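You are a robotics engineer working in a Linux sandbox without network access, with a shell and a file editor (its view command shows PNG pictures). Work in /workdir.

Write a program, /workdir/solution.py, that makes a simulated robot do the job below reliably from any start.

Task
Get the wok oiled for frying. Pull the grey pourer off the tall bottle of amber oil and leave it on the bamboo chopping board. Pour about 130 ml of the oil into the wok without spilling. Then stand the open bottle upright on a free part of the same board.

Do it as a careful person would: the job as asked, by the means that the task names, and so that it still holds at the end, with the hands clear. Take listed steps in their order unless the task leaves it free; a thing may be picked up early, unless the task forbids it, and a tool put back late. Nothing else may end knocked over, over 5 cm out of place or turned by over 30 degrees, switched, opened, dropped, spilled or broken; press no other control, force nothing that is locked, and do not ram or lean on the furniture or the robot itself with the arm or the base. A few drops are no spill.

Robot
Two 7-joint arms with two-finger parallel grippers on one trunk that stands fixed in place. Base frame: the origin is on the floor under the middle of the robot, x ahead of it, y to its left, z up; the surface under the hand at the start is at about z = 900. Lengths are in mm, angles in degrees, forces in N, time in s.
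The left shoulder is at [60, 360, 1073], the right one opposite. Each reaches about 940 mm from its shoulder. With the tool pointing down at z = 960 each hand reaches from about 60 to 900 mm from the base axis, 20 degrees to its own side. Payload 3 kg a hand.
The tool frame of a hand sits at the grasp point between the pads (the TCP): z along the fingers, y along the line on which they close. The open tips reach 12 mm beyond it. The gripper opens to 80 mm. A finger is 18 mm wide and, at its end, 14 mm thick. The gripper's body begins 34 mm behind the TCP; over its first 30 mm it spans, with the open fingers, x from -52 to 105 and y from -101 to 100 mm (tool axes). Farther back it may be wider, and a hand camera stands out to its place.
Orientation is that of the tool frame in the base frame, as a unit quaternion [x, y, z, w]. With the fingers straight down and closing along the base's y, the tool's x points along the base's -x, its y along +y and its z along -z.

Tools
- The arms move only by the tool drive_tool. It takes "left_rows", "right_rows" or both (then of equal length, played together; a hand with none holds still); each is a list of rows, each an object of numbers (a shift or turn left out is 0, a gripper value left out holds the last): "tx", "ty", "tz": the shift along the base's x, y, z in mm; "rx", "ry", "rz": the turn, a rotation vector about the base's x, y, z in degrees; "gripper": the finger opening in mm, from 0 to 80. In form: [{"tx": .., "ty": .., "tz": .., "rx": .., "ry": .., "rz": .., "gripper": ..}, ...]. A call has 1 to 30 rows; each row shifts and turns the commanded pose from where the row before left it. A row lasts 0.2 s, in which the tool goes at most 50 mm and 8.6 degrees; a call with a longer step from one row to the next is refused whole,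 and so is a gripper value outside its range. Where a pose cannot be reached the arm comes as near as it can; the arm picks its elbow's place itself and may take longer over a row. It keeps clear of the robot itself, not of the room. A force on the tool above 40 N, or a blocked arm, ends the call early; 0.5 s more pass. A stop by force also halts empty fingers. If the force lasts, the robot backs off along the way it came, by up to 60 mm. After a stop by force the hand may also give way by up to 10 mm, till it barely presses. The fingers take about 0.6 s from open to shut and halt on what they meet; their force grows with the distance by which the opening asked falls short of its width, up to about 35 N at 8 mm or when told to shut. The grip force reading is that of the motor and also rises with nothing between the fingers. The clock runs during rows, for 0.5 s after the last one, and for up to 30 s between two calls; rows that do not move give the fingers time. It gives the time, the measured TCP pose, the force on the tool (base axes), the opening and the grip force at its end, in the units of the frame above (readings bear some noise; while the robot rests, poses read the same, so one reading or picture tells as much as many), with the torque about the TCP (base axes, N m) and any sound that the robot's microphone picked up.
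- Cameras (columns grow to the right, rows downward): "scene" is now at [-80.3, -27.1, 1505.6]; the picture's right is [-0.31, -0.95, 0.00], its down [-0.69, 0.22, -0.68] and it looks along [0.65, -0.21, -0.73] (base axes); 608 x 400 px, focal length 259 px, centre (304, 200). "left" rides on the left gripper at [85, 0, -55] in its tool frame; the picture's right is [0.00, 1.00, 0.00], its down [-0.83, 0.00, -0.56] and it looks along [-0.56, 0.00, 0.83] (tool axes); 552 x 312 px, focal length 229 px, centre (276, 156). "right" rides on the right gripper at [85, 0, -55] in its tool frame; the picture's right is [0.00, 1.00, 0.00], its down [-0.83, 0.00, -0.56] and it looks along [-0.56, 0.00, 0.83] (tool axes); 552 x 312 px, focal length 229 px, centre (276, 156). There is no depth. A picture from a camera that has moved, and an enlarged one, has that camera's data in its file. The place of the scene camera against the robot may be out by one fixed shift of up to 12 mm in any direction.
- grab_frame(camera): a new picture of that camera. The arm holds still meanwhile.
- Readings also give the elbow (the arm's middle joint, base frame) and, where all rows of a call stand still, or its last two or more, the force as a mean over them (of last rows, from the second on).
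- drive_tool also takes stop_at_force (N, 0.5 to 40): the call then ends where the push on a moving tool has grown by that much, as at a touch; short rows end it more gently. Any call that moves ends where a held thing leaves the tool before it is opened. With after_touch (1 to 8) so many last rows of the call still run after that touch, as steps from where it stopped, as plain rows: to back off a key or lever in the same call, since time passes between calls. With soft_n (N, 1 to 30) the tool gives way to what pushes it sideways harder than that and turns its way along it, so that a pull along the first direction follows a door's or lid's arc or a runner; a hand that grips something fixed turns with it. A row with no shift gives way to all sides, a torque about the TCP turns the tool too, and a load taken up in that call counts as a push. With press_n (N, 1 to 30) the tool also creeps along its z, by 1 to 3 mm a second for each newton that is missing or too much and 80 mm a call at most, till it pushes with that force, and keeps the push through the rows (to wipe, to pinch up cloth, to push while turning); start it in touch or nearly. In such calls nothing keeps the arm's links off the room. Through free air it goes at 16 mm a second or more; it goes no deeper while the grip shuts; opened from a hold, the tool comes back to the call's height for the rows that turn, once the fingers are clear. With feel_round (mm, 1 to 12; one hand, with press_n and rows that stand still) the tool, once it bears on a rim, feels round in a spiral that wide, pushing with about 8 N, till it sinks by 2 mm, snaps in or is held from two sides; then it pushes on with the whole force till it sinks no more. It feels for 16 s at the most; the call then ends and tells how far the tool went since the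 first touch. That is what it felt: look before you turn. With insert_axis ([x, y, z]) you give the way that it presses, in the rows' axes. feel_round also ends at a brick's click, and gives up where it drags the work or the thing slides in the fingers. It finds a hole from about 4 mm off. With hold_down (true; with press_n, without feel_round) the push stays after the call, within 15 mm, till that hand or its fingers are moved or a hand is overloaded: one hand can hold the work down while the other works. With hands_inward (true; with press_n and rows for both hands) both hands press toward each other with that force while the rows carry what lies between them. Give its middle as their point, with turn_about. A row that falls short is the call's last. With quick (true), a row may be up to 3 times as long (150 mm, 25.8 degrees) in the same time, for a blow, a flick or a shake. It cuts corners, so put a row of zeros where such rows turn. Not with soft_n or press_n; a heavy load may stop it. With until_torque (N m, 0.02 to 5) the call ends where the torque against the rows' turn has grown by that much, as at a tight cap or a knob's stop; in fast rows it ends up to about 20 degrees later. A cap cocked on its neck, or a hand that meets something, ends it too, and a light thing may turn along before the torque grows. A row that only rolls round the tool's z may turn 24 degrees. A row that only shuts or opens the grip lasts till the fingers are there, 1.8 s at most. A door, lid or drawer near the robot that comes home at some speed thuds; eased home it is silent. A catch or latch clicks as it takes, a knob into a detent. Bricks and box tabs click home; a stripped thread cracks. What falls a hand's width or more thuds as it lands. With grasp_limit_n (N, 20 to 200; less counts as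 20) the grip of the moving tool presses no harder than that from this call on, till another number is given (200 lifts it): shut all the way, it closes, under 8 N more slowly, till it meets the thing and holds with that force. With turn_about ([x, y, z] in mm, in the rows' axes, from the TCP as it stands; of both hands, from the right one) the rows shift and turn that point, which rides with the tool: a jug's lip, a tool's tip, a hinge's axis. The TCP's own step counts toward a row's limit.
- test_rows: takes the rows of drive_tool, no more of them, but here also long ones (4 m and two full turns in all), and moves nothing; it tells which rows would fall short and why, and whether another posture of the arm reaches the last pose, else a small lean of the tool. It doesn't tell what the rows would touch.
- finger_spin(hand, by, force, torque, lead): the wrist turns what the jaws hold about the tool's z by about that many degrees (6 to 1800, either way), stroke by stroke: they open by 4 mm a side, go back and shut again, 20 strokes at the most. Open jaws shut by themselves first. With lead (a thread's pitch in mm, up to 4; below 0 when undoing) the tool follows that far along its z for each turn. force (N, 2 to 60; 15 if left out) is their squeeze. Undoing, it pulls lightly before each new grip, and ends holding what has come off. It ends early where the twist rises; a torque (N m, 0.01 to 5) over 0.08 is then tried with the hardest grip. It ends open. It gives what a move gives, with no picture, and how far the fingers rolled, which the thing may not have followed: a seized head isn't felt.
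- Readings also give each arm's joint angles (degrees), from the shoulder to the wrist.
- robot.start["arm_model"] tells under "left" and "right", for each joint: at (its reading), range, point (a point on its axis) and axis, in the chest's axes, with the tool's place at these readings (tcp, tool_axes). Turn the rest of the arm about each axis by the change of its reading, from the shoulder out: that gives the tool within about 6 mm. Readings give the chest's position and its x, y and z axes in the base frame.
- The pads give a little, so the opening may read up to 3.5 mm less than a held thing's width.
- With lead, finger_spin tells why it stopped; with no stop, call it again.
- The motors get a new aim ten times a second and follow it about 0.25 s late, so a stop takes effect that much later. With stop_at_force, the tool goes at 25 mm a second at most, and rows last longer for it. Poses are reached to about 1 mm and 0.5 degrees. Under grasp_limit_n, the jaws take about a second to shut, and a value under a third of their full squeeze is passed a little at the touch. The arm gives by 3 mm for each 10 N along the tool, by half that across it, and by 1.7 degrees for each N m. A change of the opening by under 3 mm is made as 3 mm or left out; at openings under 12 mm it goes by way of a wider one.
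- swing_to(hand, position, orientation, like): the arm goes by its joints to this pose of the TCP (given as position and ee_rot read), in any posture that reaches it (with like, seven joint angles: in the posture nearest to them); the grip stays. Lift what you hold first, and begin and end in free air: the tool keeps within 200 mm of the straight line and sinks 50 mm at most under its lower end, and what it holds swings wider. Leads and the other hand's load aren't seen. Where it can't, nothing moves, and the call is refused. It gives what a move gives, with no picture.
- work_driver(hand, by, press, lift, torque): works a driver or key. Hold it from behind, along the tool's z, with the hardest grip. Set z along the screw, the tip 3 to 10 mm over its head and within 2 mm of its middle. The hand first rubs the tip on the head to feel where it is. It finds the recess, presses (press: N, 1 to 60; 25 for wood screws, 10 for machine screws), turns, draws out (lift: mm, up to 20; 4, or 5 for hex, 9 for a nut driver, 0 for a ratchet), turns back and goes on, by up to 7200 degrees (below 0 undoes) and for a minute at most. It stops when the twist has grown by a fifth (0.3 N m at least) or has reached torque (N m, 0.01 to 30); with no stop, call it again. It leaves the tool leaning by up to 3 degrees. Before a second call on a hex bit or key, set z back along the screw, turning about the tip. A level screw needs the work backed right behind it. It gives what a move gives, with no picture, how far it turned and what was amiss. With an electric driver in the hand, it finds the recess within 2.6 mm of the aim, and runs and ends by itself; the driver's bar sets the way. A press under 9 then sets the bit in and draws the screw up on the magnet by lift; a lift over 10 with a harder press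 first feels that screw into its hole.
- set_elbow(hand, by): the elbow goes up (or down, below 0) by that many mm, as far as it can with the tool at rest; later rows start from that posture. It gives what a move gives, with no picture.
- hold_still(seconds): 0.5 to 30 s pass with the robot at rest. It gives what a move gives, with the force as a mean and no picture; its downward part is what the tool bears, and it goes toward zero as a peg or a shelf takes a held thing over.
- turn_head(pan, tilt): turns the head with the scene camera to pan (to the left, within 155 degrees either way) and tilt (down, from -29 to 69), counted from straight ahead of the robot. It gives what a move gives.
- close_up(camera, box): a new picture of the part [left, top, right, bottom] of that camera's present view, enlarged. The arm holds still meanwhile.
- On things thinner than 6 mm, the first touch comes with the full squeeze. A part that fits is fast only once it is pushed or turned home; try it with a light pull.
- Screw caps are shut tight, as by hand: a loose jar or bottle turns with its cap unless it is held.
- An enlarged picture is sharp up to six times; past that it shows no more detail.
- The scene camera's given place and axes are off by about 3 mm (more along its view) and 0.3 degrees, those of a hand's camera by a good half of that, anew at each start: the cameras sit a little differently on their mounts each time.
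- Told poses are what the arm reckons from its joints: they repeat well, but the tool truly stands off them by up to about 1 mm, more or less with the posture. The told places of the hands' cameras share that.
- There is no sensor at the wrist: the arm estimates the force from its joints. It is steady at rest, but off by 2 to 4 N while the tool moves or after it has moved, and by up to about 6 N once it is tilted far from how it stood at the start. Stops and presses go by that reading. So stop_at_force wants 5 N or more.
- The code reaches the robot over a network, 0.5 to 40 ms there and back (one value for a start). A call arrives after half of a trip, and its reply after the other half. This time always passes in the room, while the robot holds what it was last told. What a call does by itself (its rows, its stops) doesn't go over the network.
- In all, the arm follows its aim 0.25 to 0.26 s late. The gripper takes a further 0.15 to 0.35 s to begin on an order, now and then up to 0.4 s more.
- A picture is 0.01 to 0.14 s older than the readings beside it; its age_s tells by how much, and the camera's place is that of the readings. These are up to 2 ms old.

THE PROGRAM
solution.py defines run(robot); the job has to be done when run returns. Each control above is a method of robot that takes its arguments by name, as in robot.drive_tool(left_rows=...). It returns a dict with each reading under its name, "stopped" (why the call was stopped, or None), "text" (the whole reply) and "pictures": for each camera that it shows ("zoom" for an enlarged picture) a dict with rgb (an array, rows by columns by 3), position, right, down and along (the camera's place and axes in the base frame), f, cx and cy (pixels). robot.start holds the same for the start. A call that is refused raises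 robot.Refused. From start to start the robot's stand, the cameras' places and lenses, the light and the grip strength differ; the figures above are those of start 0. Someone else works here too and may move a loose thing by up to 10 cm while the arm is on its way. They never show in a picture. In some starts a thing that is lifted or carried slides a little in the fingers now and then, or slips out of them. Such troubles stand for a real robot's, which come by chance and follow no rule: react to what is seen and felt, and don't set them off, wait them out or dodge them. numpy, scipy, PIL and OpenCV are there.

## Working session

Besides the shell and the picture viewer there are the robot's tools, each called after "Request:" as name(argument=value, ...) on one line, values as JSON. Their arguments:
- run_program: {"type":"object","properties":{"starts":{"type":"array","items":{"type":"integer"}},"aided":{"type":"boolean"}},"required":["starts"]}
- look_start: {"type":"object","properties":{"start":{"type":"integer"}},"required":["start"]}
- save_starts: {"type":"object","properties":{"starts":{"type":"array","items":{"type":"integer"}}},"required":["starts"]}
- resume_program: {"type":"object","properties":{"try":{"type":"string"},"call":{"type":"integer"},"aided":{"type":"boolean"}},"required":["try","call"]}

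Start 0 reads:
time_s: 0.0
left_position: [468.4, 124.6, 1354.5]
left_ee_rot: [0.0, 1.0, 0.0, 0.001]
left_wrist_force: [0.0, 0.0, 0.0]
left_torque: [0.0, 0.0, 0.0]
left_opening: 80.1
left_grasp_force: 0.0
left_joint angles: [15.6, -10.4, 12.2, 87.8, 2.2, 102.3, 28.0]
left_elbow: [76.8, 337.0, 1398.1]
right_position: [558.3, -253.6, 1299.3]
right_ee_rot: [0.0, 1.0, 0.0, 0.0]
right_wrist_force: [0.0, 0.0, 0.0]
right_torque: [0.0, 0.0, 0.0]
right_opening: 80.1
right_grasp_force: 0.0
right_joint angles: [5.9, -6.9, 5.7, 92.7, 0.6, 94.1, 11.5]
right_elbow: [103.1, -347.0, 1397.1]
chest position: [-0.0, 0.1, 1073.1]
chest axes: [[1.0, 0.0, 0.0], [0.0, 1.0, 0.0], [0.0, 0.0, 1.0]]
head pan, tilt: [-17.9, 46.9]
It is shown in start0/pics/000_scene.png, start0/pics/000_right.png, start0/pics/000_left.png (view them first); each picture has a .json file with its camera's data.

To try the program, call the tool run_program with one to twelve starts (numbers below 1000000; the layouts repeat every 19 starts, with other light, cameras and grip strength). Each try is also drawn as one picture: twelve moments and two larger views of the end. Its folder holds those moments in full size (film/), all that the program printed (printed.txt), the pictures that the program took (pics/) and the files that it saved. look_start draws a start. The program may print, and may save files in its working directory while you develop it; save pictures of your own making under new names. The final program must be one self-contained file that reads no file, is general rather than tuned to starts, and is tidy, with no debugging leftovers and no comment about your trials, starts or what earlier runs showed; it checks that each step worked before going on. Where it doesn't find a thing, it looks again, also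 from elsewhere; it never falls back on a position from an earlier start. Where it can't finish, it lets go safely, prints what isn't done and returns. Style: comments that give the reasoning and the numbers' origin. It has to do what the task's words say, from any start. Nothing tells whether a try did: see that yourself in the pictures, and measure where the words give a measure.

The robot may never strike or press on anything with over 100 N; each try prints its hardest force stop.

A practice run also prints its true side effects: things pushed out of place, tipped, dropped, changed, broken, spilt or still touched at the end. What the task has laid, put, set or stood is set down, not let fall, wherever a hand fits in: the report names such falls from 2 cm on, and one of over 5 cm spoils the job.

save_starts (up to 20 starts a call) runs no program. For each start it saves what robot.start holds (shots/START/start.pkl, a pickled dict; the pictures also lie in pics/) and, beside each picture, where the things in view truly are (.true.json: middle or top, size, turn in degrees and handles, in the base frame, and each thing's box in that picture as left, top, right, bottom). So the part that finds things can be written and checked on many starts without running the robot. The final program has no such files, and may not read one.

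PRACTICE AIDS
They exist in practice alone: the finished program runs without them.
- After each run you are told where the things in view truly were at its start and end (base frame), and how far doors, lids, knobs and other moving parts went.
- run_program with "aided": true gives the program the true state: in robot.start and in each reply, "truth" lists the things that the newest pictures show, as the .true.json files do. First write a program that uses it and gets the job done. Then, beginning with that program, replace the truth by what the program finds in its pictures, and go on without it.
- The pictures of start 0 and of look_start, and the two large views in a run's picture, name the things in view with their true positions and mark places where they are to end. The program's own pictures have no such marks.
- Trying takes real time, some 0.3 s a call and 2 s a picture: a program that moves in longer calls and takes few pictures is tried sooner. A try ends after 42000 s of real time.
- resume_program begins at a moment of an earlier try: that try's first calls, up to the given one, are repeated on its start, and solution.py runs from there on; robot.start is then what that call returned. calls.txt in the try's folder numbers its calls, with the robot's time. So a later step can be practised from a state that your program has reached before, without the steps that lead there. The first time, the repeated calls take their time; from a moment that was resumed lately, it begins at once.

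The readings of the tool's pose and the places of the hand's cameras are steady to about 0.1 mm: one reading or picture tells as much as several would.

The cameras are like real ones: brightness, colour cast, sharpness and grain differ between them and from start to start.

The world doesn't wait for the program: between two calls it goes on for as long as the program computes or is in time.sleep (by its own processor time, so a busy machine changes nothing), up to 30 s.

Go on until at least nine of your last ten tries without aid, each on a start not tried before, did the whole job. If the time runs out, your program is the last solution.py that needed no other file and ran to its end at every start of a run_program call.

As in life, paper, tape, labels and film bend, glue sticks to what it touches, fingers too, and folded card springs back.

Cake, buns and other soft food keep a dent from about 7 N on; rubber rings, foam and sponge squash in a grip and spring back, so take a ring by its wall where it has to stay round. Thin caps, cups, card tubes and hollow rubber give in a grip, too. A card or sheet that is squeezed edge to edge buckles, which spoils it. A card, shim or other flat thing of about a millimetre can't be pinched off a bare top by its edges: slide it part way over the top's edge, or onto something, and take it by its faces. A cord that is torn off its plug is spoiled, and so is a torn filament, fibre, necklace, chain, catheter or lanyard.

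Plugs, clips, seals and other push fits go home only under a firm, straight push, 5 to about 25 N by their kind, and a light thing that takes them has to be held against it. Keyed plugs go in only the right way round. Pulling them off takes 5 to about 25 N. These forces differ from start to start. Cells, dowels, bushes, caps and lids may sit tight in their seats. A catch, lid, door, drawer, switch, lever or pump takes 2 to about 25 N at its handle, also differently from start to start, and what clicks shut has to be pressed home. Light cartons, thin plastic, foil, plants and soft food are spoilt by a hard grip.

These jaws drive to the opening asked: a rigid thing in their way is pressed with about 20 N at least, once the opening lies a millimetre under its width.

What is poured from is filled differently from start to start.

```bash
cd /workdir; ls -laR . | head -50; cat start0/pics/*.json; nproc; free -g
```

```text
.:
total 16
drwxr-xr-x  4 agent agent 4096 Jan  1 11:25 .
drwxr-xr-x 22 root  root  4096 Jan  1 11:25 ..
drwxr-xr-x  2 agent agent 4096 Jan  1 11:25 pics
drwxr-xr-x  3 agent agent 4096 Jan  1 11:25 start0

./pics:
total 8
drwxr-xr-x 2 agent agent 4096 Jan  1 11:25 .
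drwxr-xr-x 4 agent agent 4096 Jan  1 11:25 ..

./start0:
total 12
drwxr-xr-x 3 agent agent 4096 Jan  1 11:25 .
drwxr-xr-x 4 agent agent 4096 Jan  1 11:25 ..
drwxr-xr-x 2 agent agent 4096 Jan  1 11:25 pics

./start0/pics:
total 924
drwxr-xr-x 2 agent agent   4096 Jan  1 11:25 .
drwxr-xr-x 3 agent agent   4096 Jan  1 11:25 ..
-rw-r--r-- 1 agent agent    194 Jan  1  1970 000_left.json
-rw-r--r-- 1 agent agent 287888 Jan  1  1970 000_left.png
-rw-r--r-- 1 agent agent    196 Jan  1  1970 000_right.json
-rw-r--r-- 1 agent agent 309341 Jan  1  1970 000_right.png
-rw-r--r-- 1 agent agent    197 Jan  1  1970 000_scene.json
-rw-r--r-- 1 agent agent 323093 Jan  1  1970 000_scene.png
{"position": [382.5, 124.4, 1409.9], "right": [0.001, 1.0, -0.0009], "down": [0.8263, -0.0003, 0.5632], "along": [0.5632, -0.0013, -0.8263], "f": 228.9, "cx": 276.0, "cy": 156.0, "age_s": 0.085}{"position": [472.1, -253.8, 1354.7], "right": [-0.0002, 1.0, -0.0011], "down": [0.8272, 0.0008, 0.5619], "along": [0.5619, -0.0008, -0.8272], "f": 228.9, "cx": 276.0, "cy": 156.0, "age_s": 0.087}{"position": [-80.3, -27.1, 1505.6], "right": [-0.3078, -0.9514, 0.0], "down": [-0.6946, 0.2247, -0.6834], "along": [0.6502, -0.2103, -0.7301], "f": 259.4, "cx": 304.0, "cy": 200.0, "age_s": 0.093}2
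               total        used        free      shared  buff/cache   available
Mem:               3           0           3           0           0           3
Swap:              0           0           0
```

View /workdir/start0/pics/000_scene.png

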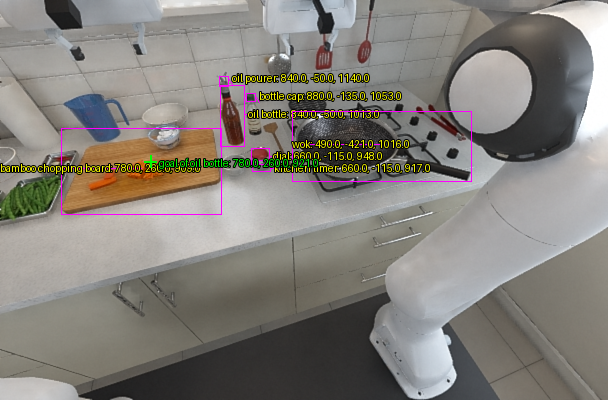

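View /workdir/start0/pics/000_right.png

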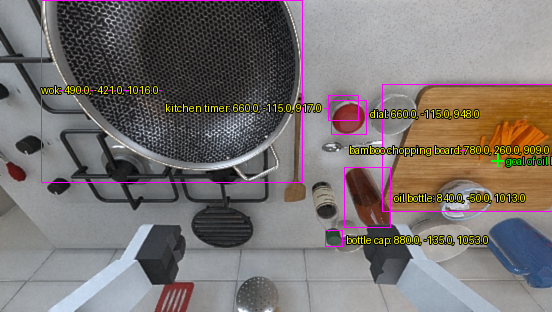

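View /workdir/start0/pics/000_left.png

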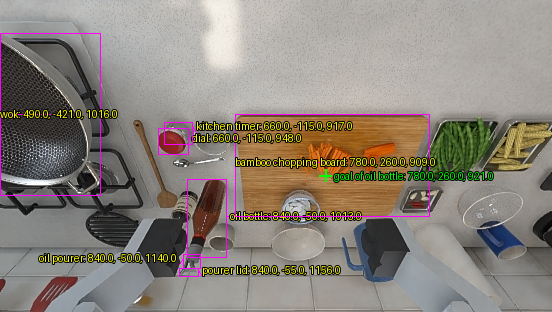

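Request:
save_starts(starts=[0,1,2,3,4,5,6,7,8,9,10,11,12,13,14,15,16,17,18])

```text
shots/0: start.pkl, pics/000_scene.true.json, pics/000_right.true.json, pics/000_left.true.json
shots/1: start.pkl, pics/000_scene.true.json, pics/000_right.true.json, pics/000_left.true.json
shots/2: start.pkl, pics/000_scene.true.json, pics/000_right.true.json, pics/000_left.true.json
shots/3: start.pkl, pics/000_scene.true.json, pics/000_right.true.json, pics/000_left.true.json
shots/4: start.pkl, pics/000_scene.true.json, pics/000_right.true.json, pics/000_left.true.json
shots/5: start.pkl, pics/000_scene.true.json, pics/000_right.true.json, pics/000_left.true.json
shots/6: start.pkl, pics/000_scene.true.json, pics/000_right.true.json, pics/000_left.true.json
shots/7: start.pkl, pics/000_scene.true.json, pics/000_right.true.json, pics/000_left.true.json
shots/8: start.pkl, pics/000_scene.true.json, pics/000_right.true.json, pics/000_left.true.json
shots/9: start.pkl, pics/000_scene.true.json, pics/000_right.true.json, pics/000_left.true.json
shots/10: start.pkl, pics/000_scene.true.json, pics/000_right.true.json, pics/000_left.true.json
shots/11: start.pkl, pics/000_scene.true.json, pics/000_right.true.json, pics/000_left.true.json
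shots/12: start.pkl, pics/000_scene.true.json, pics/000_right.true.json, pics/000_left.true.json
shots/13: start.pkl, pics/000_scene.true.json, pics/000_right.true.json, pics/000_left.true.json
shots/14: start.pkl, pics/000_scene.true.json, pics/000_right.true.json, pics/000_left.true.json
shots/15: start.pkl, pics/000_scene.true.json, pics/000_right.true.json, pics/000_left.true.json
shots/16: start.pkl, pics/000_scene.true.json, pics/000_right.true.json, pics/000_left.true.json
shots/17: start.pkl, pics/000_scene.true.json, pics/000_right.true.json, pics/000_left.true.json
shots/18: start.pkl, pics/000_scene.true.json, pics/000_right.true.json, pics/000_left.true.json
```

```bash
cd /workdir; ls shots/0 shots/0/pics; cat shots/0/pics/000_scene.true.json; echo; cat shots/0/pics/000_left.true.json; python3 -c "
import pickle
d=pickle.load(open('shots/0/start.pkl','rb'))
for k,v in d.items():
    if k=='pictures':
        for c,p in v.items(): print(c,{a:(b if a!='rgb' else b.shape) for a,b in p.items()})
    else: print(k,v)
"; python3 -V; pip list 2>/dev/null
```

```text
shots/0:
pics
start.pkl

shots/0/pics:
000_left.json
000_left.png
000_left.true.json
000_right.json
000_right.png
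000_right.true.json
000_scene.json
000_scene.png
000_scene.true.json
{"time_s": 0.0, "things": [{"name": "oil bottle", "centre": [840.0, -50.0, 1013.0], "size": [64.0, 63.0, 226.0], "yaw": -90.0, "tilt": 0, "foot_top_z": [900.0, 1126.0], "box": [220, 85, 244, 146]}, {"name": "wok", "centre": [490.0, -421.0, 1016.0], "size": [562.0, 320.0, 136.0], "yaw": -148.0, "tilt": 0, "foot_top_z": [948.0, 1084.0], "handles": [[318.0, -528.0, 1058.0]], "box": [292, 111, 471, 181]}, {"name": "bamboo chopping board", "centre": [780.0, 260.0, 909.0], "size": [460.0, 340.0, 18.0], "yaw": -90.0, "tilt": 0, "foot_top_z": [900.0, 918.0], "box": [61, 128, 221, 214]}, {"name": "pourer lid", "centre": [840.0, -55.0, 1156.0], "handles": [[840.0, -36.0, 1154.0]], "moves": "turns", "axis": [1.0, 0.0, 0.0], "pivot": [840.0, -60.0, 1153.0], "now": -0.0, "shut_open": [0.0, 75.0]}, {"name": "oil pourer", "centre": [840.0, -50.0, 1140.0], "size": [28.0, 28.0, 26.0], "yaw": -90.0, "tilt": 0, "foot_top_z": [1127.0, 1153.0], "box": [219, 76, 228, 86]}, {"name": "dial", "centre": [660.0, -115.0, 948.0], "moves": "turns", "axis": [0.0, 0.0, -1.0], "pivot": [660.0, -115.0, 939.0], "now": 0.0, "shut_open": [0.0, 355.0], "box": [251, 148, 269, 164]}, {"name": "kitchen timer", "centre": [660.0, -115.0, 917.0], "size": [62.0, 62.0, 34.0], "yaw": -90.0, "tilt": 0, "foot_top_z": [900.0, 934.0], "box": [252, 160, 270, 171]}, {"name": "bottle cap", "centre": [880.0, -135.0, 1053.0], "size": [31.0, 31.0, 16.0], "yaw": -100.0, "tilt": 0, "foot_top_z": [1045.0, 1061.0], "box": [246, 93, 255, 101]}]}
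{"time_s": 0.0, "things": [{"name": "oil bottle", "centre": [840.0, -50.0, 1013.0], "size": [64.0, 63.0, 226.0], "yaw": -90.0, "tilt": 0, "foot_top_z": [900.0, 1126.0], "box": [187, 179, 226, 257]}, {"name": "wok", "centre": [490.0, -421.0, 1016.0], "size": [562.0, 320.0, 136.0], "yaw": -148.0, "tilt": 0, "foot_top_z": [948.0, 1084.0], "handles": [[318.0, -528.0, 1058.0]], "box": [0, 33, 100, 195]}, {"name": "bamboo chopping board", "centre": [780.0, 260.0, 909.0], "size": [460.0, 340.0, 18.0], "yaw": -90.0, "tilt": 0, "foot_top_z": [900.0, 918.0], "box": [235, 114, 429, 216]}, {"name": "pourer lid", "centre": [840.0, -55.0, 1156.0], "handles": [[840.0, -36.0, 1154.0]], "moves": "turns", "axis": [1.0, 0.0, 0.0], "pivot": [840.0, -60.0, 1153.0], "now": -0.0, "shut_open": [0.0, 75.0], "box": [179, 268, 198, 276]}, {"name": "oil pourer", "centre": [840.0, -50.0, 1140.0], "size": [28.0, 28.0, 26.0], "yaw": -90.0, "tilt": 0, "foot_top_z": [1127.0, 1153.0], "box": [183, 254, 200, 268]}, {"name": "dial", "centre": [660.0, -115.0, 948.0], "moves": "turns", "axis": [0.0, 0.0, -1.0], "pivot": [660.0, -115.0, 939.0], "now": 0.0, "shut_open": [0.0, 355.0], "box": [158, 128, 188, 154]}, {"name": "kitchen timer", "centre": [660.0, -115.0, 917.0], "size": [62.0, 62.0, 34.0], "yaw": -90.0, "tilt": 0, "foot_top_z": [900.0, 934.0], "box": [164, 122, 192, 144]}, {"name": "bottle cap", "centre": [880.0, -135.0, 1053.0], "size": [31.0, 31.0, 16.0], "yaw": -100.0, "tilt": 0, "foot_top_z": [1045.0, 1061.0]}]}stopped None
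text time_s: 0.0
left_position: [468.4, 124.6, 1354.5]
left_ee_rot: [0.0, 1.0, 0.0, 0.001]
left_wrist_force: [0.0, 0.0, 0.0]
left_torque: [0.0, 0.0, 0.0]
left_opening: 80.1
left_grasp_force: 0.0
left_joint angles: [15.6, -10.4, 12.2, 87.8, 2.2, 102.3, 28.0]
left_elbow: [76.8, 337.0, 1398.1]
right_position: [558.3, -253.6, 1299.3]
right_ee_rot: [0.0, 1.0, 0.0, 0.0]
right_wrist_force: [0.0, 0.0, 0.0]
right_torque: [0.0, 0.0, 0.0]
right_opening: 80.1
right_grasp_force: 0.0
right_joint angles: [5.9, -6.9, 5.7, 92.7, 0.6, 94.1, 11.5]
right_elbow: [103.1, -347.0, 1397.1]
chest position: [-0.0, 0.1, 1073.1]
chest axes: [[1.0, 0.0, 0.0], [0.0, 1.0, 0.0], [0.0, 0.0, 1.0]]
head pan, tilt: [-17.9, 46.9]
time_s 0.0
left_position [468.4, 124.6, 1354.5]
left_ee_rot [0.0, 1.0, 0.0, 0.001]
left_wrist_force [0.0, 0.0, 0.0]
left_torque [0.0, 0.0, 0.0]
left_opening 80.1
left_grasp_force 0.0
left_joint angles [15.6, -10.4, 12.2, 87.8, 2.2, 102.3, 28.0]
left_elbow [76.8, 337.0, 1398.1]
right_position [558.3, -253.6, 1299.3]
right_ee_rot [0.0, 1.0, 0.0, 0.0]
right_wrist_force [0.0, 0.0, 0.0]
right_torque [0.0, 0.0, 0.0]
right_opening 80.1
right_grasp_force 0.0
right_joint angles [5.9, -6.9, 5.7, 92.7, 0.6, 94.1, 11.5]
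right_elbow [103.1, -347.0, 1397.1]
chest position [-0.0, 0.1, 1073.1]
chest axes [[1.0, 0.0, 0.0], [0.0, 1.0, 0.0], [0.0, 0.0, 1.0]]
head pan, tilt [-17.9, 46.9]
scene {'position': array([ -80.3,  -27.1, 1505.6]), 'right': array([-0.3078, -0.9514,  0.    ]), 'down': array([-0.6946,  0.2247, -0.6834]), 'along': array([ 0.6502, -0.2103, -0.7301]), 'f': 259.4, 'cx': 304.0, 'cy': 200.0, 'age_s': 0.093, 'rgb': (400, 608, 3)}
right {'position': array([ 472.1, -253.8, 1354.7]), 'right': array([-2.0e-04,  1.0e+00, -1.1e-03]), 'down': array([8.272e-01, 8.000e-04, 5.619e-01]), 'along': array([ 5.619e-01, -8.000e-04, -8.272e-01]), 'f': 228.9, 'cx': 276.0, 'cy': 156.0, 'age_s': 0.087, 'rgb': (312, 552, 3)}
left {'position': array([ 382.5,  124.4, 1409.9]), 'right': array([ 1.e-03,  1.e+00, -9.e-04]), 'down': array([ 8.263e-01, -3.000e-04,  5.632e-01]), 'along': array([ 0.5632, -0.0013, -0.8263]), 'f': 228.9, 'cx': 276.0, 'cy': 156.0, 'age_s': 0.085, 'rgb': (312, 552, 3)}
arm_model {'left': {'at': [15.59, -10.41, 12.2, 87.8, 2.22, 102.26, 28.03], 'range': [[-164.0, 164.0], [-99.0, 99.0], [-164.0, 164.0], [6.0, 174.0], [-164.0, 164.0], [-33.0, 179.0], [-209.0, 119.0]], 'point': [[60.0, 360.0, 0.0], [60.0, 360.0, 0.0], [5.0, 375.4, 310.8], [76.7, 337.2, 325.4], [390.5, 166.2, 488.2], [390.5, 166.2, 488.2], [468.4, 124.7, 381.4]], 'axis': [[0.0, 0.0, -1.0], [0.2687, 0.9632, 0.0], [0.1741, -0.0486, -0.9835], [0.4629, 0.8856, 0.0382], [-0.8618, 0.4598, -0.2143], [0.4706, 0.8823, 0.0004], [-0.002, 0.0006, 1.0]], 'slides': [False, False, False, False, False, False, False], 'tcp': [468.6, 124.6, 281.4], 'tool_axes': [[-1.0, 0.0007, -0.002], [0.0007, 1.0, -0.0006], [0.002, -0.0006, -1.0]]}, 'right': {'at': [5.87, -6.86, 5.66, 92.74, 0.63, 94.08, 11.52], 'range': [[-164.0, 164.0], [-99.0, 99.0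], [-164.0, 164.0], [6.0, 174.0], [-164.0, 164.0], [-33.0, 179.0], [-209.0, 119.0]], 'point': [[60.0, -360.0, 0.0], [60.0, -360.0, 0.0], [22.4, -363.9, 313.7], [102.7, -347.4, 323.5], [472.0, -271.0, 433.2], [472.0, -271.0, 433.2], [558.3, -253.5, 326.2]], 'axis': [[0.0, 0.0, 1.0], [-0.1022, 0.9948, 0.0], [-0.1189, -0.0122, 0.9928], [-0.1992, 0.9799, -0.0118], [0.9773, 0.1995, 0.0713], [-0.2, 0.9798, -0.0008], [0.0003, -0.0008, -1.0]], 'slides': [False, False, False, False, False, False, False], 'tcp': [558.3, -253.6, 226.2], 'tool_axes': [[-1.0, -0.0002, -0.0003], [-0.0002, 1.0, -0.0008], [0.0003, -0.0008, -1.0]]}}
Python 3.13.15
```

```bash
cd /workdir; python3 -c "
import numpy, scipy, cv2, PIL; print(numpy.__version__, scipy.__version__, cv2.__version__, PIL.__version__)
try:
    import matplotlib; print('mpl')
except Exception as e: print(e)
"
cat > overview.py <<'E'
import pickle, json, numpy as np, cv2
for s in range(19):
    d=pickle.load(open(f'shots/{s}/start.pkl','rb'))
    T={}
    for c in ['scene','left','right']:
        for t in json.load(open(f'shots/{s}/pics/000_{c}.true.json'))['things']: T[t['name']]=t
    print(s,'L',d['left_position'],'R',d['right_position'],'head',d['head pan, tilt'],d['pictures']['scene']['position'],d['pictures']['scene']['f'],d['pictures']['left']['f'], d['chest position'])
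    for n,t in T.items():
        print('    ',n,t['centre'],t.get('size'),t.get('yaw'),t.get('foot_top_z'),t.get('handles'), t.get('axis'))
E
python3 overview.py
```

```text
2.3.5 1.16.1 4.12.0 12.3.0
No module named 'matplotlib'
0 L [468.4, 124.6, 1354.5] R [558.3, -253.6, 1299.3] head [-17.9, 46.9] [ -80.3  -27.1 1505.6] 259.4 228.9 [-0.0, 0.1, 1073.1]
     oil bottle [840.0, -50.0, 1013.0] [64.0, 63.0, 226.0] -90.0 [900.0, 1126.0] None None
     wok [490.0, -421.0, 1016.0] [562.0, 320.0, 136.0] -148.0 [948.0, 1084.0] [[318.0, -528.0, 1058.0]] None
     bamboo chopping board [780.0, 260.0, 909.0] [460.0, 340.0, 18.0] -90.0 [900.0, 918.0] None None
     pourer lid [840.0, -55.0, 1156.0] None None None [[840.0, -36.0, 1154.0]] [1.0, 0.0, 0.0]
     oil pourer [840.0, -50.0, 1140.0] [28.0, 28.0, 26.0] -90.0 [1127.0, 1153.0] None None
     dial [660.0, -115.0, 948.0] None None None None [0.0, 0.0, -1.0]
     kitchen timer [660.0, -115.0, 917.0] [62.0, 62.0, 34.0] -90.0 [900.0, 934.0] None None
     bottle cap [880.0, -135.0, 1053.0] [31.0, 31.0, 16.0] -100.0 [1045.0, 1061.0] None None
1 L [528.2, 323.5, 1347.2] R [464.7, -139.0, 1329.7] head [-13.1, 46.3] [ -77.8  -20.1 1506.5] 294.9 228.9 [-0.2, 0.1, 1073.0]
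     oil bottle [790.0, 50.0, 1013.0] [64.0, 63.0, 226.0] -90.0 [900.0, 1126.0] None None
     wok [440.0, -321.0, 1016.0] [562.0, 320.0, 136.0] -148.0 [948.0, 1084.0] [[267.0, -428.0, 1058.0]] None
     bamboo chopping board [730.0, 360.0, 909.0] [460.0, 340.0, 18.0] -90.0 [900.0, 918.0] None None
     pourer lid [790.0, 45.0, 1156.0] None None None [[790.0, 64.0, 1154.0]] [1.0, 0.0, 0.0]
     oil pourer [790.0, 50.0, 1140.0] [28.0, 28.0, 26.0] -90.0 [1127.0, 1153.0] None None
     dial [610.0, -15.0, 948.0] None None None None [0.0, 0.0, -1.0]
     carrot stick [674.0, 324.0, 925.0] [66.0, 7.0, 4.0] -4.0 [922.0, 927.0] None None
2 L [541.9, 219.5, 1300.0] R [459.2, -156.5, 1310.7] head [-18.3, 47.4] [ -81.   -27.5 1504.8] 271.0 228.9 [0.0, 0.1, 1073.3]
     oil bottle [840.0, 50.0, 1013.0] [64.0, 63.0, 226.0] -90.0 [900.0, 1126.0] None None
     wok [490.0, -321.0, 1016.0] [562.0, 320.0, 136.0] -148.0 [948.0, 1084.0] [[318.0, -428.0, 1058.0]] None
     bamboo chopping board [780.0, 360.0, 909.0] [460.0, 340.0, 18.0] -90.0 [900.0, 918.0] None None
     pourer lid [840.0, 45.0, 1156.0] None None None [[840.0, 64.0, 1154.0]] [1.0, 0.0, 0.0]
     oil pourer [840.0, 50.0, 1140.0] [28.0, 28.0, 26.0] -90.0 [1127.0, 1153.0] None None
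     carrot stick [717.0, 356.0, 924.0] [64.0, 8.0, 4.0] -15.0 [922.0, 926.0] None None
     dip dish [660.0, 75.0, 920.0] [85.0, 83.0, 40.0] -90.0 [900.0, 940.0] None None
3 L [562.1, 216.7, 1290.8] R [367.0, -183.5, 1334.6] head [-15.9, 45.1] [ -77.8  -24.7 1508.4] 268.0 228.9 [-0.1, -0.1, 1072.8]
     oil bottle [790.0, 0.0, 1013.0] [64.0, 63.0, 226.0] -90.0 [900.0, 1126.0] None None
     wok [440.0, -371.0, 1016.0] [562.0, 320.0, 136.0] -148.0 [948.0, 1084.0] [[268.0, -478.0, 1058.0]] None
     bamboo chopping board [730.0, 310.0, 909.0] [460.0, 340.0, 18.0] -90.0 [900.0, 918.0] None None
     pourer lid [790.0, -5.0, 1156.0] None None None [[790.0, 14.0, 1154.0]] [1.0, 0.0, 0.0]
     oil pourer [790.0, 0.0, 1140.0] [28.0, 28.0, 26.0] -90.0 [1127.0, 1153.0] None None
     carrot stick [667.0, 306.0, 924.0] [64.0, 8.0, 4.0] -15.0 [922.0, 926.0] None None
4 L [444.9, 194.9, 1352.8] R [607.8, -302.5, 1276.6] head [-19.4, 45.3] [ -79.5  -29.7 1508.2] 270.8 228.9 [-0.1, -0.0, 1072.9]
     oil bottle [840.0, -50.0, 1013.0] [64.0, 63.0, 226.0] -90.0 [900.0, 1126.0] None None
     wok [490.0, -421.0, 1016.0] [562.0, 320.0, 136.0] -148.0 [948.0, 1084.0] [[317.0, -528.0, 1058.0]] None
     bamboo chopping board [780.0, 260.0, 909.0] [460.0, 340.0, 18.0] -90.0 [900.0, 918.0] None None
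     pourer lid [840.0, -55.0, 1156.0] None None None [[840.0, -36.0, 1154.0]] [1.0, 0.0, 0.0]
     oil pourer [840.0, -50.0, 1140.0] [28.0, 28.0, 26.0] -90.0 [1127.0, 1153.0] None None
     dial [660.0, -115.0, 948.0] None None None None [0.0, 0.0, -1.0]
     bottle cap [880.0, -135.0, 1053.0] [31.0, 31.0, 16.0] -100.0 [1045.0, 1061.0] None None
     kitchen timer [660.0, -115.0, 917.0] [62.0, 62.0, 34.0] -90.0 [900.0, 934.0] None None
     wooden spatula [775.0, -205.0, 906.0] [297.0, 57.0, 11.0] 1.0 [900.0, 911.0] [[714.0, -206.0, 906.0]] None
     teaspoon [745.0, -80.0, 907.0] [140.0, 29.0, 14.0] -86.0 [900.0, 914.0] [[744.0, -61.0, 907.0]] None
     soy sauce bottle [880.0, -135.0, 979.0] [52.0, 52.0, 158.0] -100.0 [900.0, 1058.0] None None
5 L [444.1, 272.4, 1368.6] R [446.3, -190.5, 1331.2] head [-13.1, 47.2] [ -78.6  -19.9 1505.2] 261.5 228.9 [0.1, 0.2, 1072.9]
     oil bottle [790.0, 50.0, 1013.0] [64.0, 63.0, 226.0] -90.0 [900.0, 1126.0] None None
     wok [440.0, -321.0, 1016.0] [562.0, 320.0, 136.0] -148.0 [948.0, 1084.0] [[267.0, -428.0, 1058.0]] None
     bamboo chopping board [730.0, 360.0, 909.0] [460.0, 340.0, 18.0] -90.0 [900.0, 918.0] None None
6 L [488.7, 226.8, 1317.9] R [311.6, -125.0, 1343.5] head [-17.6, 45.5] [ -78.9  -27.  1507.8] 266.8 228.9 [-0.0, -0.0, 1072.8]
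     oil bottle [840.0, 50.0, 1013.0] [64.0, 63.0, 226.0] -90.0 [900.0, 1126.0] None None
     wok [490.0, -321.0, 1016.0] [562.0, 320.0, 136.0] -148.0 [948.0, 1084.0] [[318.0, -428.0, 1058.0]] None
     bamboo chopping board [780.0, 360.0, 909.0] [460.0, 340.0, 18.0] -90.0 [900.0, 918.0] None None
     pourer lid [840.0, 45.0, 1156.0] None None None [[840.0, 64.0, 1154.0]] [1.0, 0.0, 0.0]
     oil pourer [840.0, 50.0, 1140.0] [28.0, 28.0, 26.0] -90.0 [1127.0, 1153.0] None None
7 L [596.3, 256.7, 1273.9] R [301.6, -146.3, 1339.0] head [-16.0, 46.7] [ -79.3  -24.3 1505.9] 261.6 228.9 [-0.0, 0.2, 1073.0]
     oil bottle [790.0, 0.0, 1013.0] [64.0, 63.0, 226.0] -90.0 [900.0, 1126.0] None None
     wok [440.0, -371.0, 1016.0] [562.0, 320.0, 136.0] -148.0 [948.0, 1084.0] [[268.0, -478.0, 1058.0]] None
     bamboo chopping board [730.0, 310.0, 909.0] [460.0, 340.0, 18.0] -90.0 [900.0, 918.0] None None
     pourer lid [790.0, -5.0, 1156.0] None None None [[790.0, 14.0, 1154.0]] [1.0, 0.0, 0.0]
     oil pourer [790.0, 0.0, 1140.0] [28.0, 28.0, 26.0] -90.0 [1127.0, 1153.0] None None
     carrot stick [678.0, 328.0, 931.0] [71.0, 9.0, 5.0] -13.0 [928.0, 933.0] None None
8 L [442.3, 199.9, 1313.7] R [447.2, -188.3, 1353.2] head [-17.0, 43.1] [ -76.4  -26.8 1511.6] 307.4 228.9 [0.1, -0.1, 1073.0]
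     oil bottle [840.0, -50.0, 1013.0] [64.0, 63.0, 226.0] -90.0 [900.0, 1126.0] None None
     wok [490.0, -421.0, 1016.0] [562.0, 320.0, 136.0] -148.0 [948.0, 1084.0] [[318.0, -528.0, 1058.0]] None
     bamboo chopping board [780.0, 260.0, 909.0] [460.0, 340.0, 18.0] -90.0 [900.0, 918.0] None None
9 L [494.9, 241.5, 1372.3] R [311.6, -126.4, 1347.4] head [-12.1, 50.1] [ -81.3  -17.7 1500.8] 287.8 228.9 [-0.0, 0.1, 1073.0]
     oil bottle [790.0, 50.0, 1013.0] [64.0, 63.0, 226.0] -90.0 [900.0, 1126.0] None None
     wok [440.0, -321.0, 1016.0] [562.0, 320.0, 136.0] -148.0 [948.0, 1084.0] [[268.0, -428.0, 1058.0]] None
     bamboo chopping board [730.0, 360.0, 909.0] [460.0, 340.0, 18.0] -90.0 [900.0, 918.0] None None
     pourer lid [790.0, 45.0, 1156.0] None None None [[790.0, 64.0, 1154.0]] [1.0, 0.0, 0.0]
     oil pourer [790.0, 50.0, 1140.0] [28.0, 28.0, 26.0] -90.0 [1127.0, 1153.0] None None
10 L [545.9, 302.3, 1371.2] R [548.2, -212.3, 1266.0] head [-20.3, 44.6] [ -79.5  -31.3 1509.1] 268.4 228.9 [0.1, 0.2, 1072.9]
     oil bottle [840.0, 50.0, 1013.0] [64.0, 63.0, 226.0] -90.0 [900.0, 1126.0] None None
     wok [490.0, -321.0, 1016.0] [562.0, 320.0, 136.0] -148.0 [948.0, 1084.0] [[317.0, -428.0, 1058.0]] None
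     bamboo chopping board [780.0, 360.0, 909.0] [460.0, 340.0, 18.0] -90.0 [900.0, 918.0] None None
     dial [660.0, -15.0, 948.0] None None None None [0.0, 0.0, -1.0]
     oil pourer [840.0, 50.0, 1140.0] [28.0, 28.0, 26.0] -90.0 [1127.0, 1153.0] None None
     kitchen timer [660.0, -15.0, 917.0] [62.0, 62.0, 34.0] -90.0 [900.0, 934.0] None None
     bottle cap [880.0, -35.0, 1053.0] [31.0, 31.0, 16.0] -100.0 [1045.0, 1061.0] None None
     wooden spatula [775.0, -105.0, 906.0] [297.0, 57.0, 11.0] 1.0 [900.0, 911.0] [[714.0, -106.0, 906.0]] None
11 L [479.8, 248.3, 1347.1] R [295.0, -161.1, 1355.2] head [-17.2, 48.2] [ -81.2  -25.6 1503.7] 245.2 228.9 [-0.1, 0.1, 1073.0]
     oil bottle [790.0, 0.0, 1013.0] [64.0, 63.0, 226.0] -90.0 [900.0, 1126.0] None None
     wok [440.0, -371.0, 1016.0] [562.0, 320.0, 136.0] -148.0 [948.0, 1084.0] [[267.0, -478.0, 1058.0]] None
     bamboo chopping board [730.0, 310.0, 909.0] [460.0, 340.0, 18.0] -90.0 [900.0, 918.0] None None
     pourer lid [790.0, -5.0, 1156.0] None None None [[790.0, 14.0, 1154.0]] [1.0, 0.0, 0.0]
12 L [573.4, 228.7, 1308.7] R [548.5, -215.9, 1299.3] head [-14.2, 43.9] [ -75.9  -22.2 1510.2] 260.2 228.9 [-0.1, -0.0, 1073.0]
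     oil bottle [790.0, 50.0, 1013.0] [64.0, 63.0, 226.0] -90.0 [900.0, 1126.0] None None
     wok [440.0, -321.0, 1016.0] [562.0, 320.0, 136.0] -148.0 [948.0, 1084.0] [[268.0, -428.0, 1058.0]] None
     bamboo chopping board [730.0, 360.0, 909.0] [460.0, 340.0, 18.0] -90.0 [900.0, 918.0] None None
     pourer lid [790.0, 45.0, 1156.0] None None None [[790.0, 64.0, 1154.0]] [1.0, 0.0, 0.0]
     oil pourer [790.0, 50.0, 1140.0] [28.0, 28.0, 26.0] -90.0 [1127.0, 1153.0] None None
     carrot stick [672.0, 348.0, 925.0] [71.0, 7.0, 4.0] -11.0 [922.0, 927.0] None None
     dial [610.0, -15.0, 948.0] None None None None [0.0, 0.0, -1.0]
13 L [480.3, 183.6, 1334.0] R [494.3, -186.2, 1322.3] head [-20.5, 42.1] [ -77.4  -32.4 1513.1] 240.7 228.9 [0.0, 0.0, 1073.0]
     oil bottle [840.0, 50.0, 1013.0] [64.0, 63.0, 226.0] -90.0 [900.0, 1126.0] None None
     wok [490.0, -321.0, 1016.0] [562.0, 320.0, 136.0] -148.0 [948.0, 1084.0] [[317.0, -428.0, 1058.0]] None
     bamboo chopping board [780.0, 360.0, 909.0] [460.0, 340.0, 18.0] -90.0 [900.0, 918.0] None None
     pourer lid [840.0, 45.0, 1156.0] None None None [[840.0, 64.0, 1154.0]] [1.0, 0.0, 0.0]
     oil pourer [840.0, 50.0, 1140.0] [28.0, 28.0, 26.0] -90.0 [1127.0, 1153.0] None None
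     dial [660.0, -15.0, 948.0] None None None None [0.0, 0.0, -1.0]
14 L [604.9, 253.5, 1306.2] R [564.1, -310.9, 1305.1] head [-17.2, 49.6] [ -82.7  -25.1 1501.5] 293.4 228.9 [-0.2, 0.0, 1072.9]
     oil bottle [790.0, 0.0, 1013.0] [64.0, 63.0, 226.0] -90.0 [900.0, 1126.0] None None
     wok [440.0, -371.0, 1016.0] [562.0, 320.0, 136.0] -148.0 [948.0, 1084.0] [[268.0, -478.0, 1058.0]] None
     bamboo chopping board [730.0, 310.0, 909.0] [460.0, 340.0, 18.0] -90.0 [900.0, 918.0] None None
     pourer lid [790.0, -5.0, 1156.0] None None None [[790.0, 14.0, 1154.0]] [1.0, 0.0, 0.0]
     oil pourer [790.0, 0.0, 1140.0] [28.0, 28.0, 26.0] -90.0 [1127.0, 1153.0] None None
     carrot stick [667.0, 306.0, 924.0] [64.0, 8.0, 4.0] -15.0 [922.0, 926.0] None None
15 L [502.6, 279.1, 1316.5] R [311.4, -125.7, 1359.4] head [-18.5, 44.8] [ -78.7  -28.6 1508.9] 305.9 228.9 [-0.0, 0.2, 1073.1]
     oil bottle [840.0, 50.0, 1013.0] [64.0, 63.0, 226.0] -90.0 [900.0, 1126.0] None None
     wok [490.0, -321.0, 1016.0] [562.0, 320.0, 136.0] -148.0 [948.0, 1084.0] [[318.0, -428.0, 1058.0]] None
     bamboo chopping board [780.0, 360.0, 909.0] [460.0, 340.0, 18.0] -90.0 [900.0, 918.0] None None
     pourer lid [840.0, 45.0, 1156.0] None None None [[840.0, 64.0, 1154.0]] [1.0, 0.0, 0.0]
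     oil pourer [840.0, 50.0, 1140.0] [28.0, 28.0, 26.0] -90.0 [1127.0, 1153.0] None None
     carrot stick [727.0, 342.0, 931.0] [71.0, 8.0, 4.0] 22.0 [929.0, 933.0] None None
16 L [458.3, 159.7, 1311.9] R [462.3, -147.5, 1325.3] head [-17.6, 47.3] [ -80.6  -26.5 1505. ] 247.0 228.9 [0.0, 0.1, 1073.0]
     oil bottle [790.0, 0.0, 1013.0] [64.0, 63.0, 226.0] -90.0 [900.0, 1126.0] None None
     wok [440.0, -371.0, 1016.0] [562.0, 320.0, 136.0] -148.0 [948.0, 1084.0] [[268.0, -478.0, 1058.0]] None
     bamboo chopping board [730.0, 310.0, 909.0] [460.0, 340.0, 18.0] -90.0 [900.0, 918.0] None None
     pourer lid [790.0, -5.0, 1156.0] None None None [[790.0, 14.0, 1154.0]] [1.0, 0.0, 0.0]
     oil pourer [790.0, 0.0, 1140.0] [28.0, 28.0, 26.0] -90.0 [1127.0, 1153.0] None None
     dial [610.0, -65.0, 948.0] None None None None [0.0, 0.0, -1.0]
     kitchen timer [610.0, -65.0, 917.0] [62.0, 62.0, 34.0] -90.0 [900.0, 934.0] None None
     dip dish [610.0, 25.0, 920.0] [85.0, 83.0, 40.0] -90.0 [900.0, 940.0] None None
     carrot stick [658.0, 273.0, 929.0] [67.0, 8.0, 3.0] 20.0 [927.0, 930.0] None None
17 L [450.9, 179.7, 1353.2] R [313.3, -122.1, 1369.0] head [-17.0, 48.1] [ -81.   -25.4 1503.9] 246.5 228.9 [-0.1, 0.0, 1073.2]
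     oil bottle [790.0, 0.0, 1013.0] [64.0, 63.0, 226.0] -90.0 [900.0, 1126.0] None None
     wok [440.0, -371.0, 1016.0] [562.0, 320.0, 136.0] -148.0 [948.0, 1084.0] [[268.0, -478.0, 1058.0]] None
     bamboo chopping board [730.0, 310.0, 909.0] [460.0, 340.0, 18.0] -90.0 [900.0, 918.0] None None
     pourer lid [790.0, -5.0, 1156.0] None None None [[790.0, 14.0, 1154.0]] [1.0, 0.0, 0.0]
     oil pourer [790.0, 0.0, 1140.0] [28.0, 28.0, 26.0] -90.0 [1127.0, 1153.0] None None
18 L [504.4, 167.5, 1352.3] R [552.7, -207.2, 1322.3] head [-15.4, 46.9] [ -79.2  -23.4 1505.6] 290.6 228.9 [-0.1, -0.1, 1073.0]
     oil bottle [790.0, 0.0, 1013.0] [64.0, 63.0, 226.0] -90.0 [900.0, 1126.0] None None
     wok [440.0, -371.0, 1016.0] [562.0, 320.0, 136.0] -148.0 [948.0, 1084.0] [[267.0, -478.0, 1058.0]] None
     bamboo chopping board [730.0, 310.0, 909.0] [460.0, 340.0, 18.0] -90.0 [900.0, 918.0] None None
     pourer lid [790.0, -5.0, 1156.0] None None None [[790.0, 14.0, 1154.0]] [1.0, 0.0, 0.0]
     oil pourer [790.0, 0.0, 1140.0] [28.0, 28.0, 26.0] -90.0 [1127.0, 1153.0] None None
     bottle cap [830.0, -85.0, 1053.0] [31.0, 31.0, 16.0] -100.0 [1045.0, 1061.0] None None
     dial [610.0, -65.0, 948.0] None None None None [0.0, 0.0, -1.0]
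     kitchen timer [610.0, -65.0, 917.0] [62.0, 62.0, 34.0] -90.0 [900.0, 934.0] None None
```

```bash
cd /workdir; cat > mont.py <<'E'
import pickle, numpy as np, cv2
for name,ss in [('a',[0,1,2,3]),('b',[4,5,6,7]),('c',[8,9,10,11])]:
    rows=[]
    for s in ss:
        d=pickle.load(open(f'shots/{s}/start.pkl','rb'))
        ims=[d['pictures'][c]['rgb'] for c in ['scene','left','right']]
        ims=[np.pad(i,((0,400-i.shape[0]),(0,0),(0,0))) for i in ims]
        rows.append(np.hstack(ims))
    cv2.imwrite(f'pics/m_{name}.png',np.vstack(rows)[:,:,::-1])
d=pickle.load(open('shots/0/start.pkl','rb'))
cv2.imwrite('pics/s0big.png',cv2.resize(d['pictures']['scene']['rgb'][40:260,0:480,::-1],None,fx=3.5,fy=3.5,interpolation=cv2.INTER_CUBIC))
E
python3 mont.py
```

```text
(no output)
```

View /workdir/pics/m_a.png

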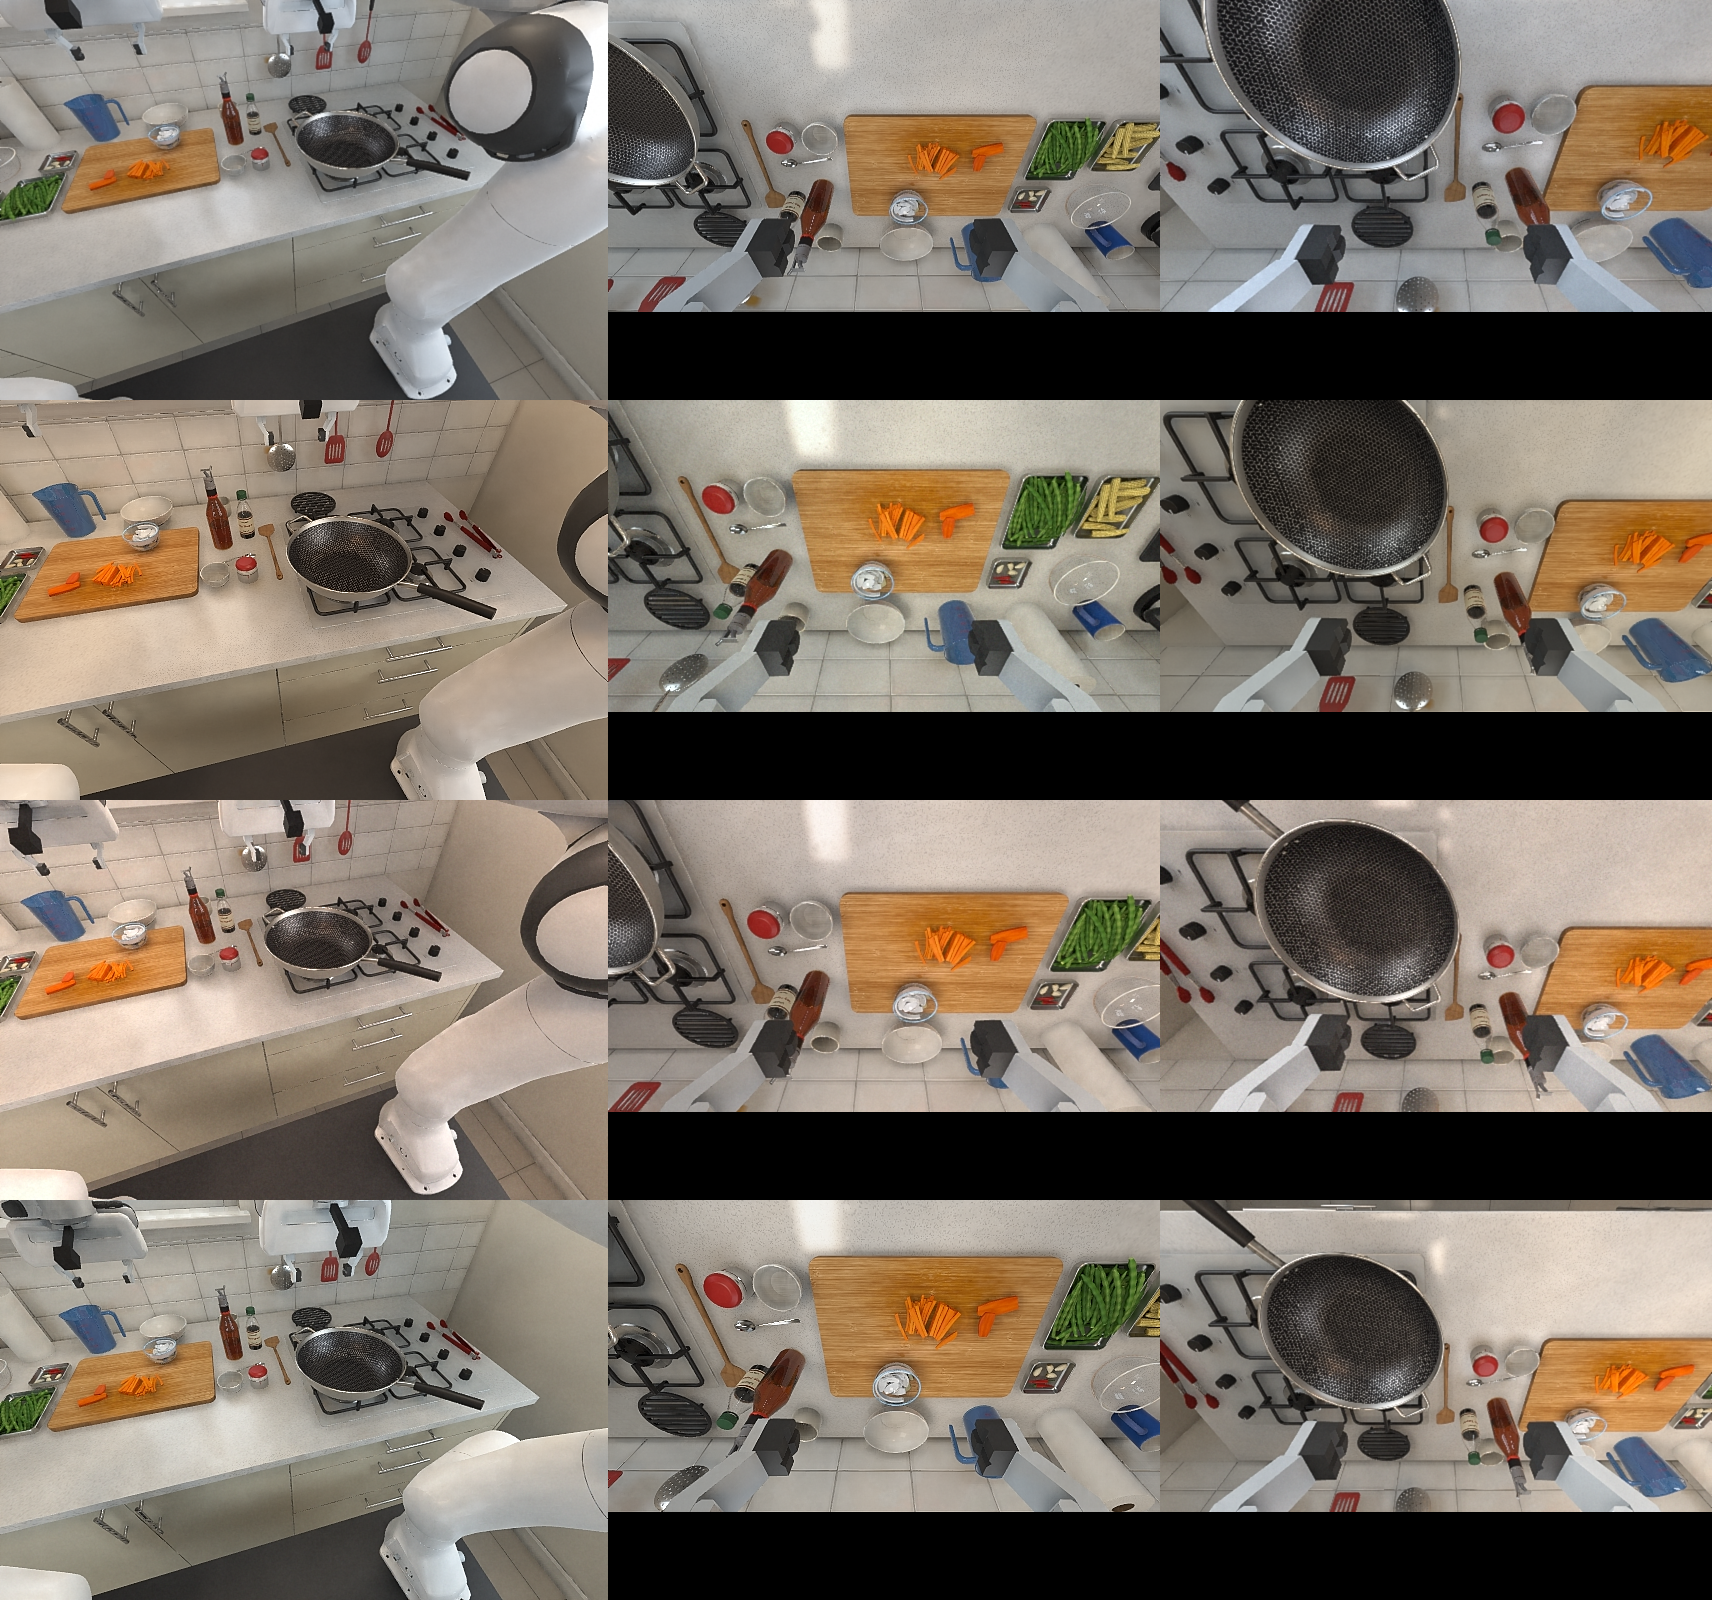

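View /workdir/pics/s0big.png

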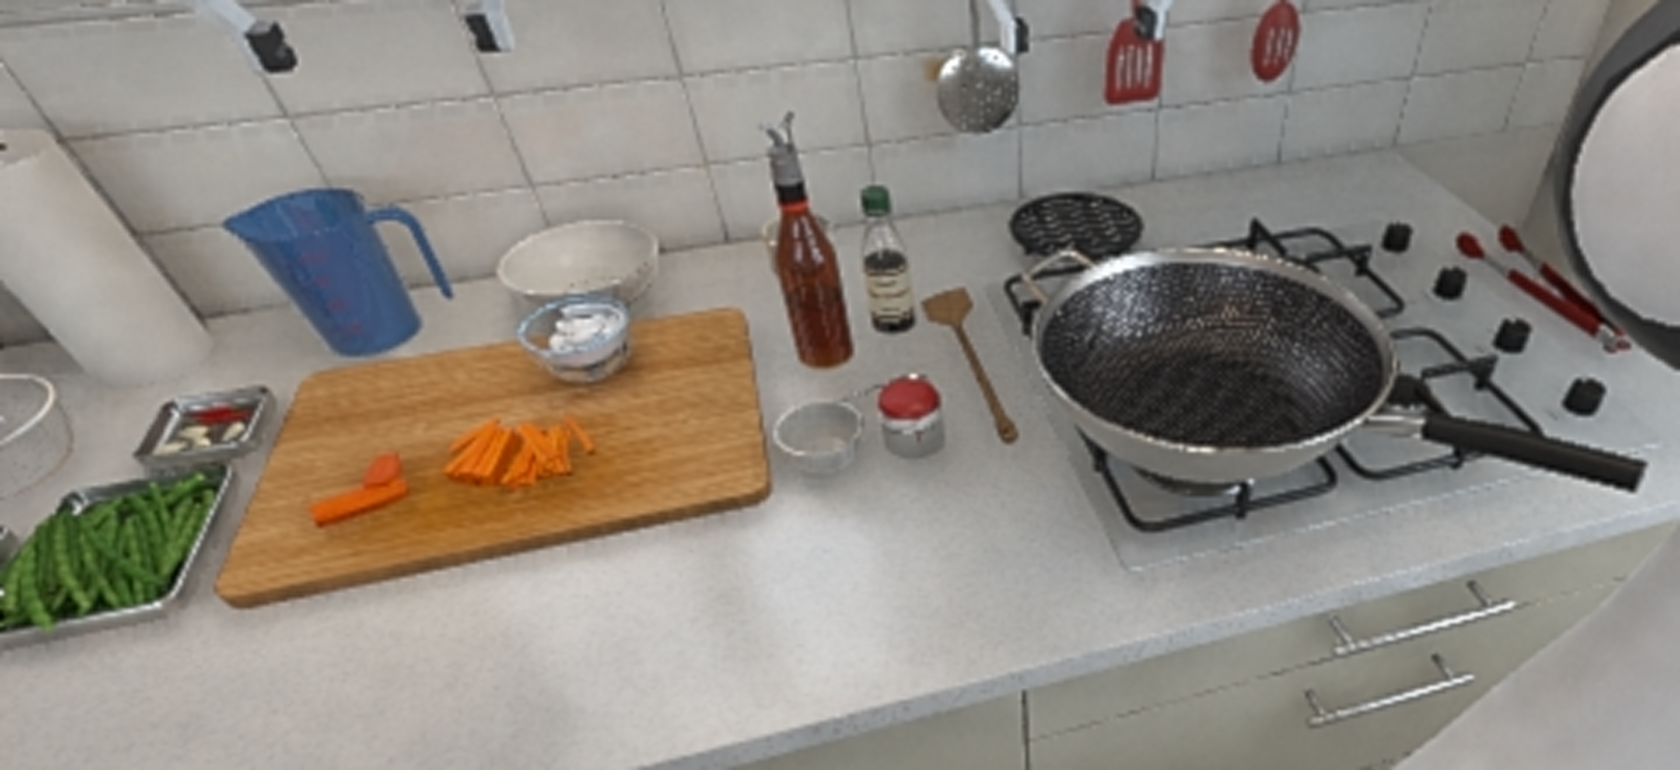

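```bash
cd /workdir; cat > solution.py <<'E'
import numpy as np, pickle
def run(robot):
    print([m for m in dir(robot) if not m.startswith('_')])
    r=robot.close_up(camera='scene',box=[190,60,290,160]); print(r['text']); print({k:v for k,v in r['pictures']['zoom'].items() if k!='rgb'}, r['pictures']['zoom']['rgb'].shape)
    r=robot.close_up(camera='scene',box=[205,66,245,106]); print({k:v for k,v in r['pictures']['zoom'].items() if k!='rgb'}, r['pictures']['zoom']['rgb'].shape)
    r=robot.close_up(camera='left',box=[150,170,260,290]); print({k:v for k,v in r['pictures']['zoom'].items() if k!='rgb'}, r['pictures']['zoom']['rgb'].shape)
    r=robot.hold_still(seconds=2); print(r['text']); print(r.keys())
    r=robot.drive_tool(left_rows=[{'tz':-10}]); print(r['text']); print(r.keys(), r['pictures'].keys())
    r=robot.test_rows(left_rows=[{'tx':600}]); print(r)
    r=robot.test_rows(left_rows=[{'tx':100}]); print(r)
    r=robot.turn_head(pan=0,tilt=30); print(r['text'], r['pictures'].keys())
    r=robot.grab_frame(camera='scene'); print(r['text'], r.keys())
    print(robot.start['truth'])
E
```

```text
(no output)
```

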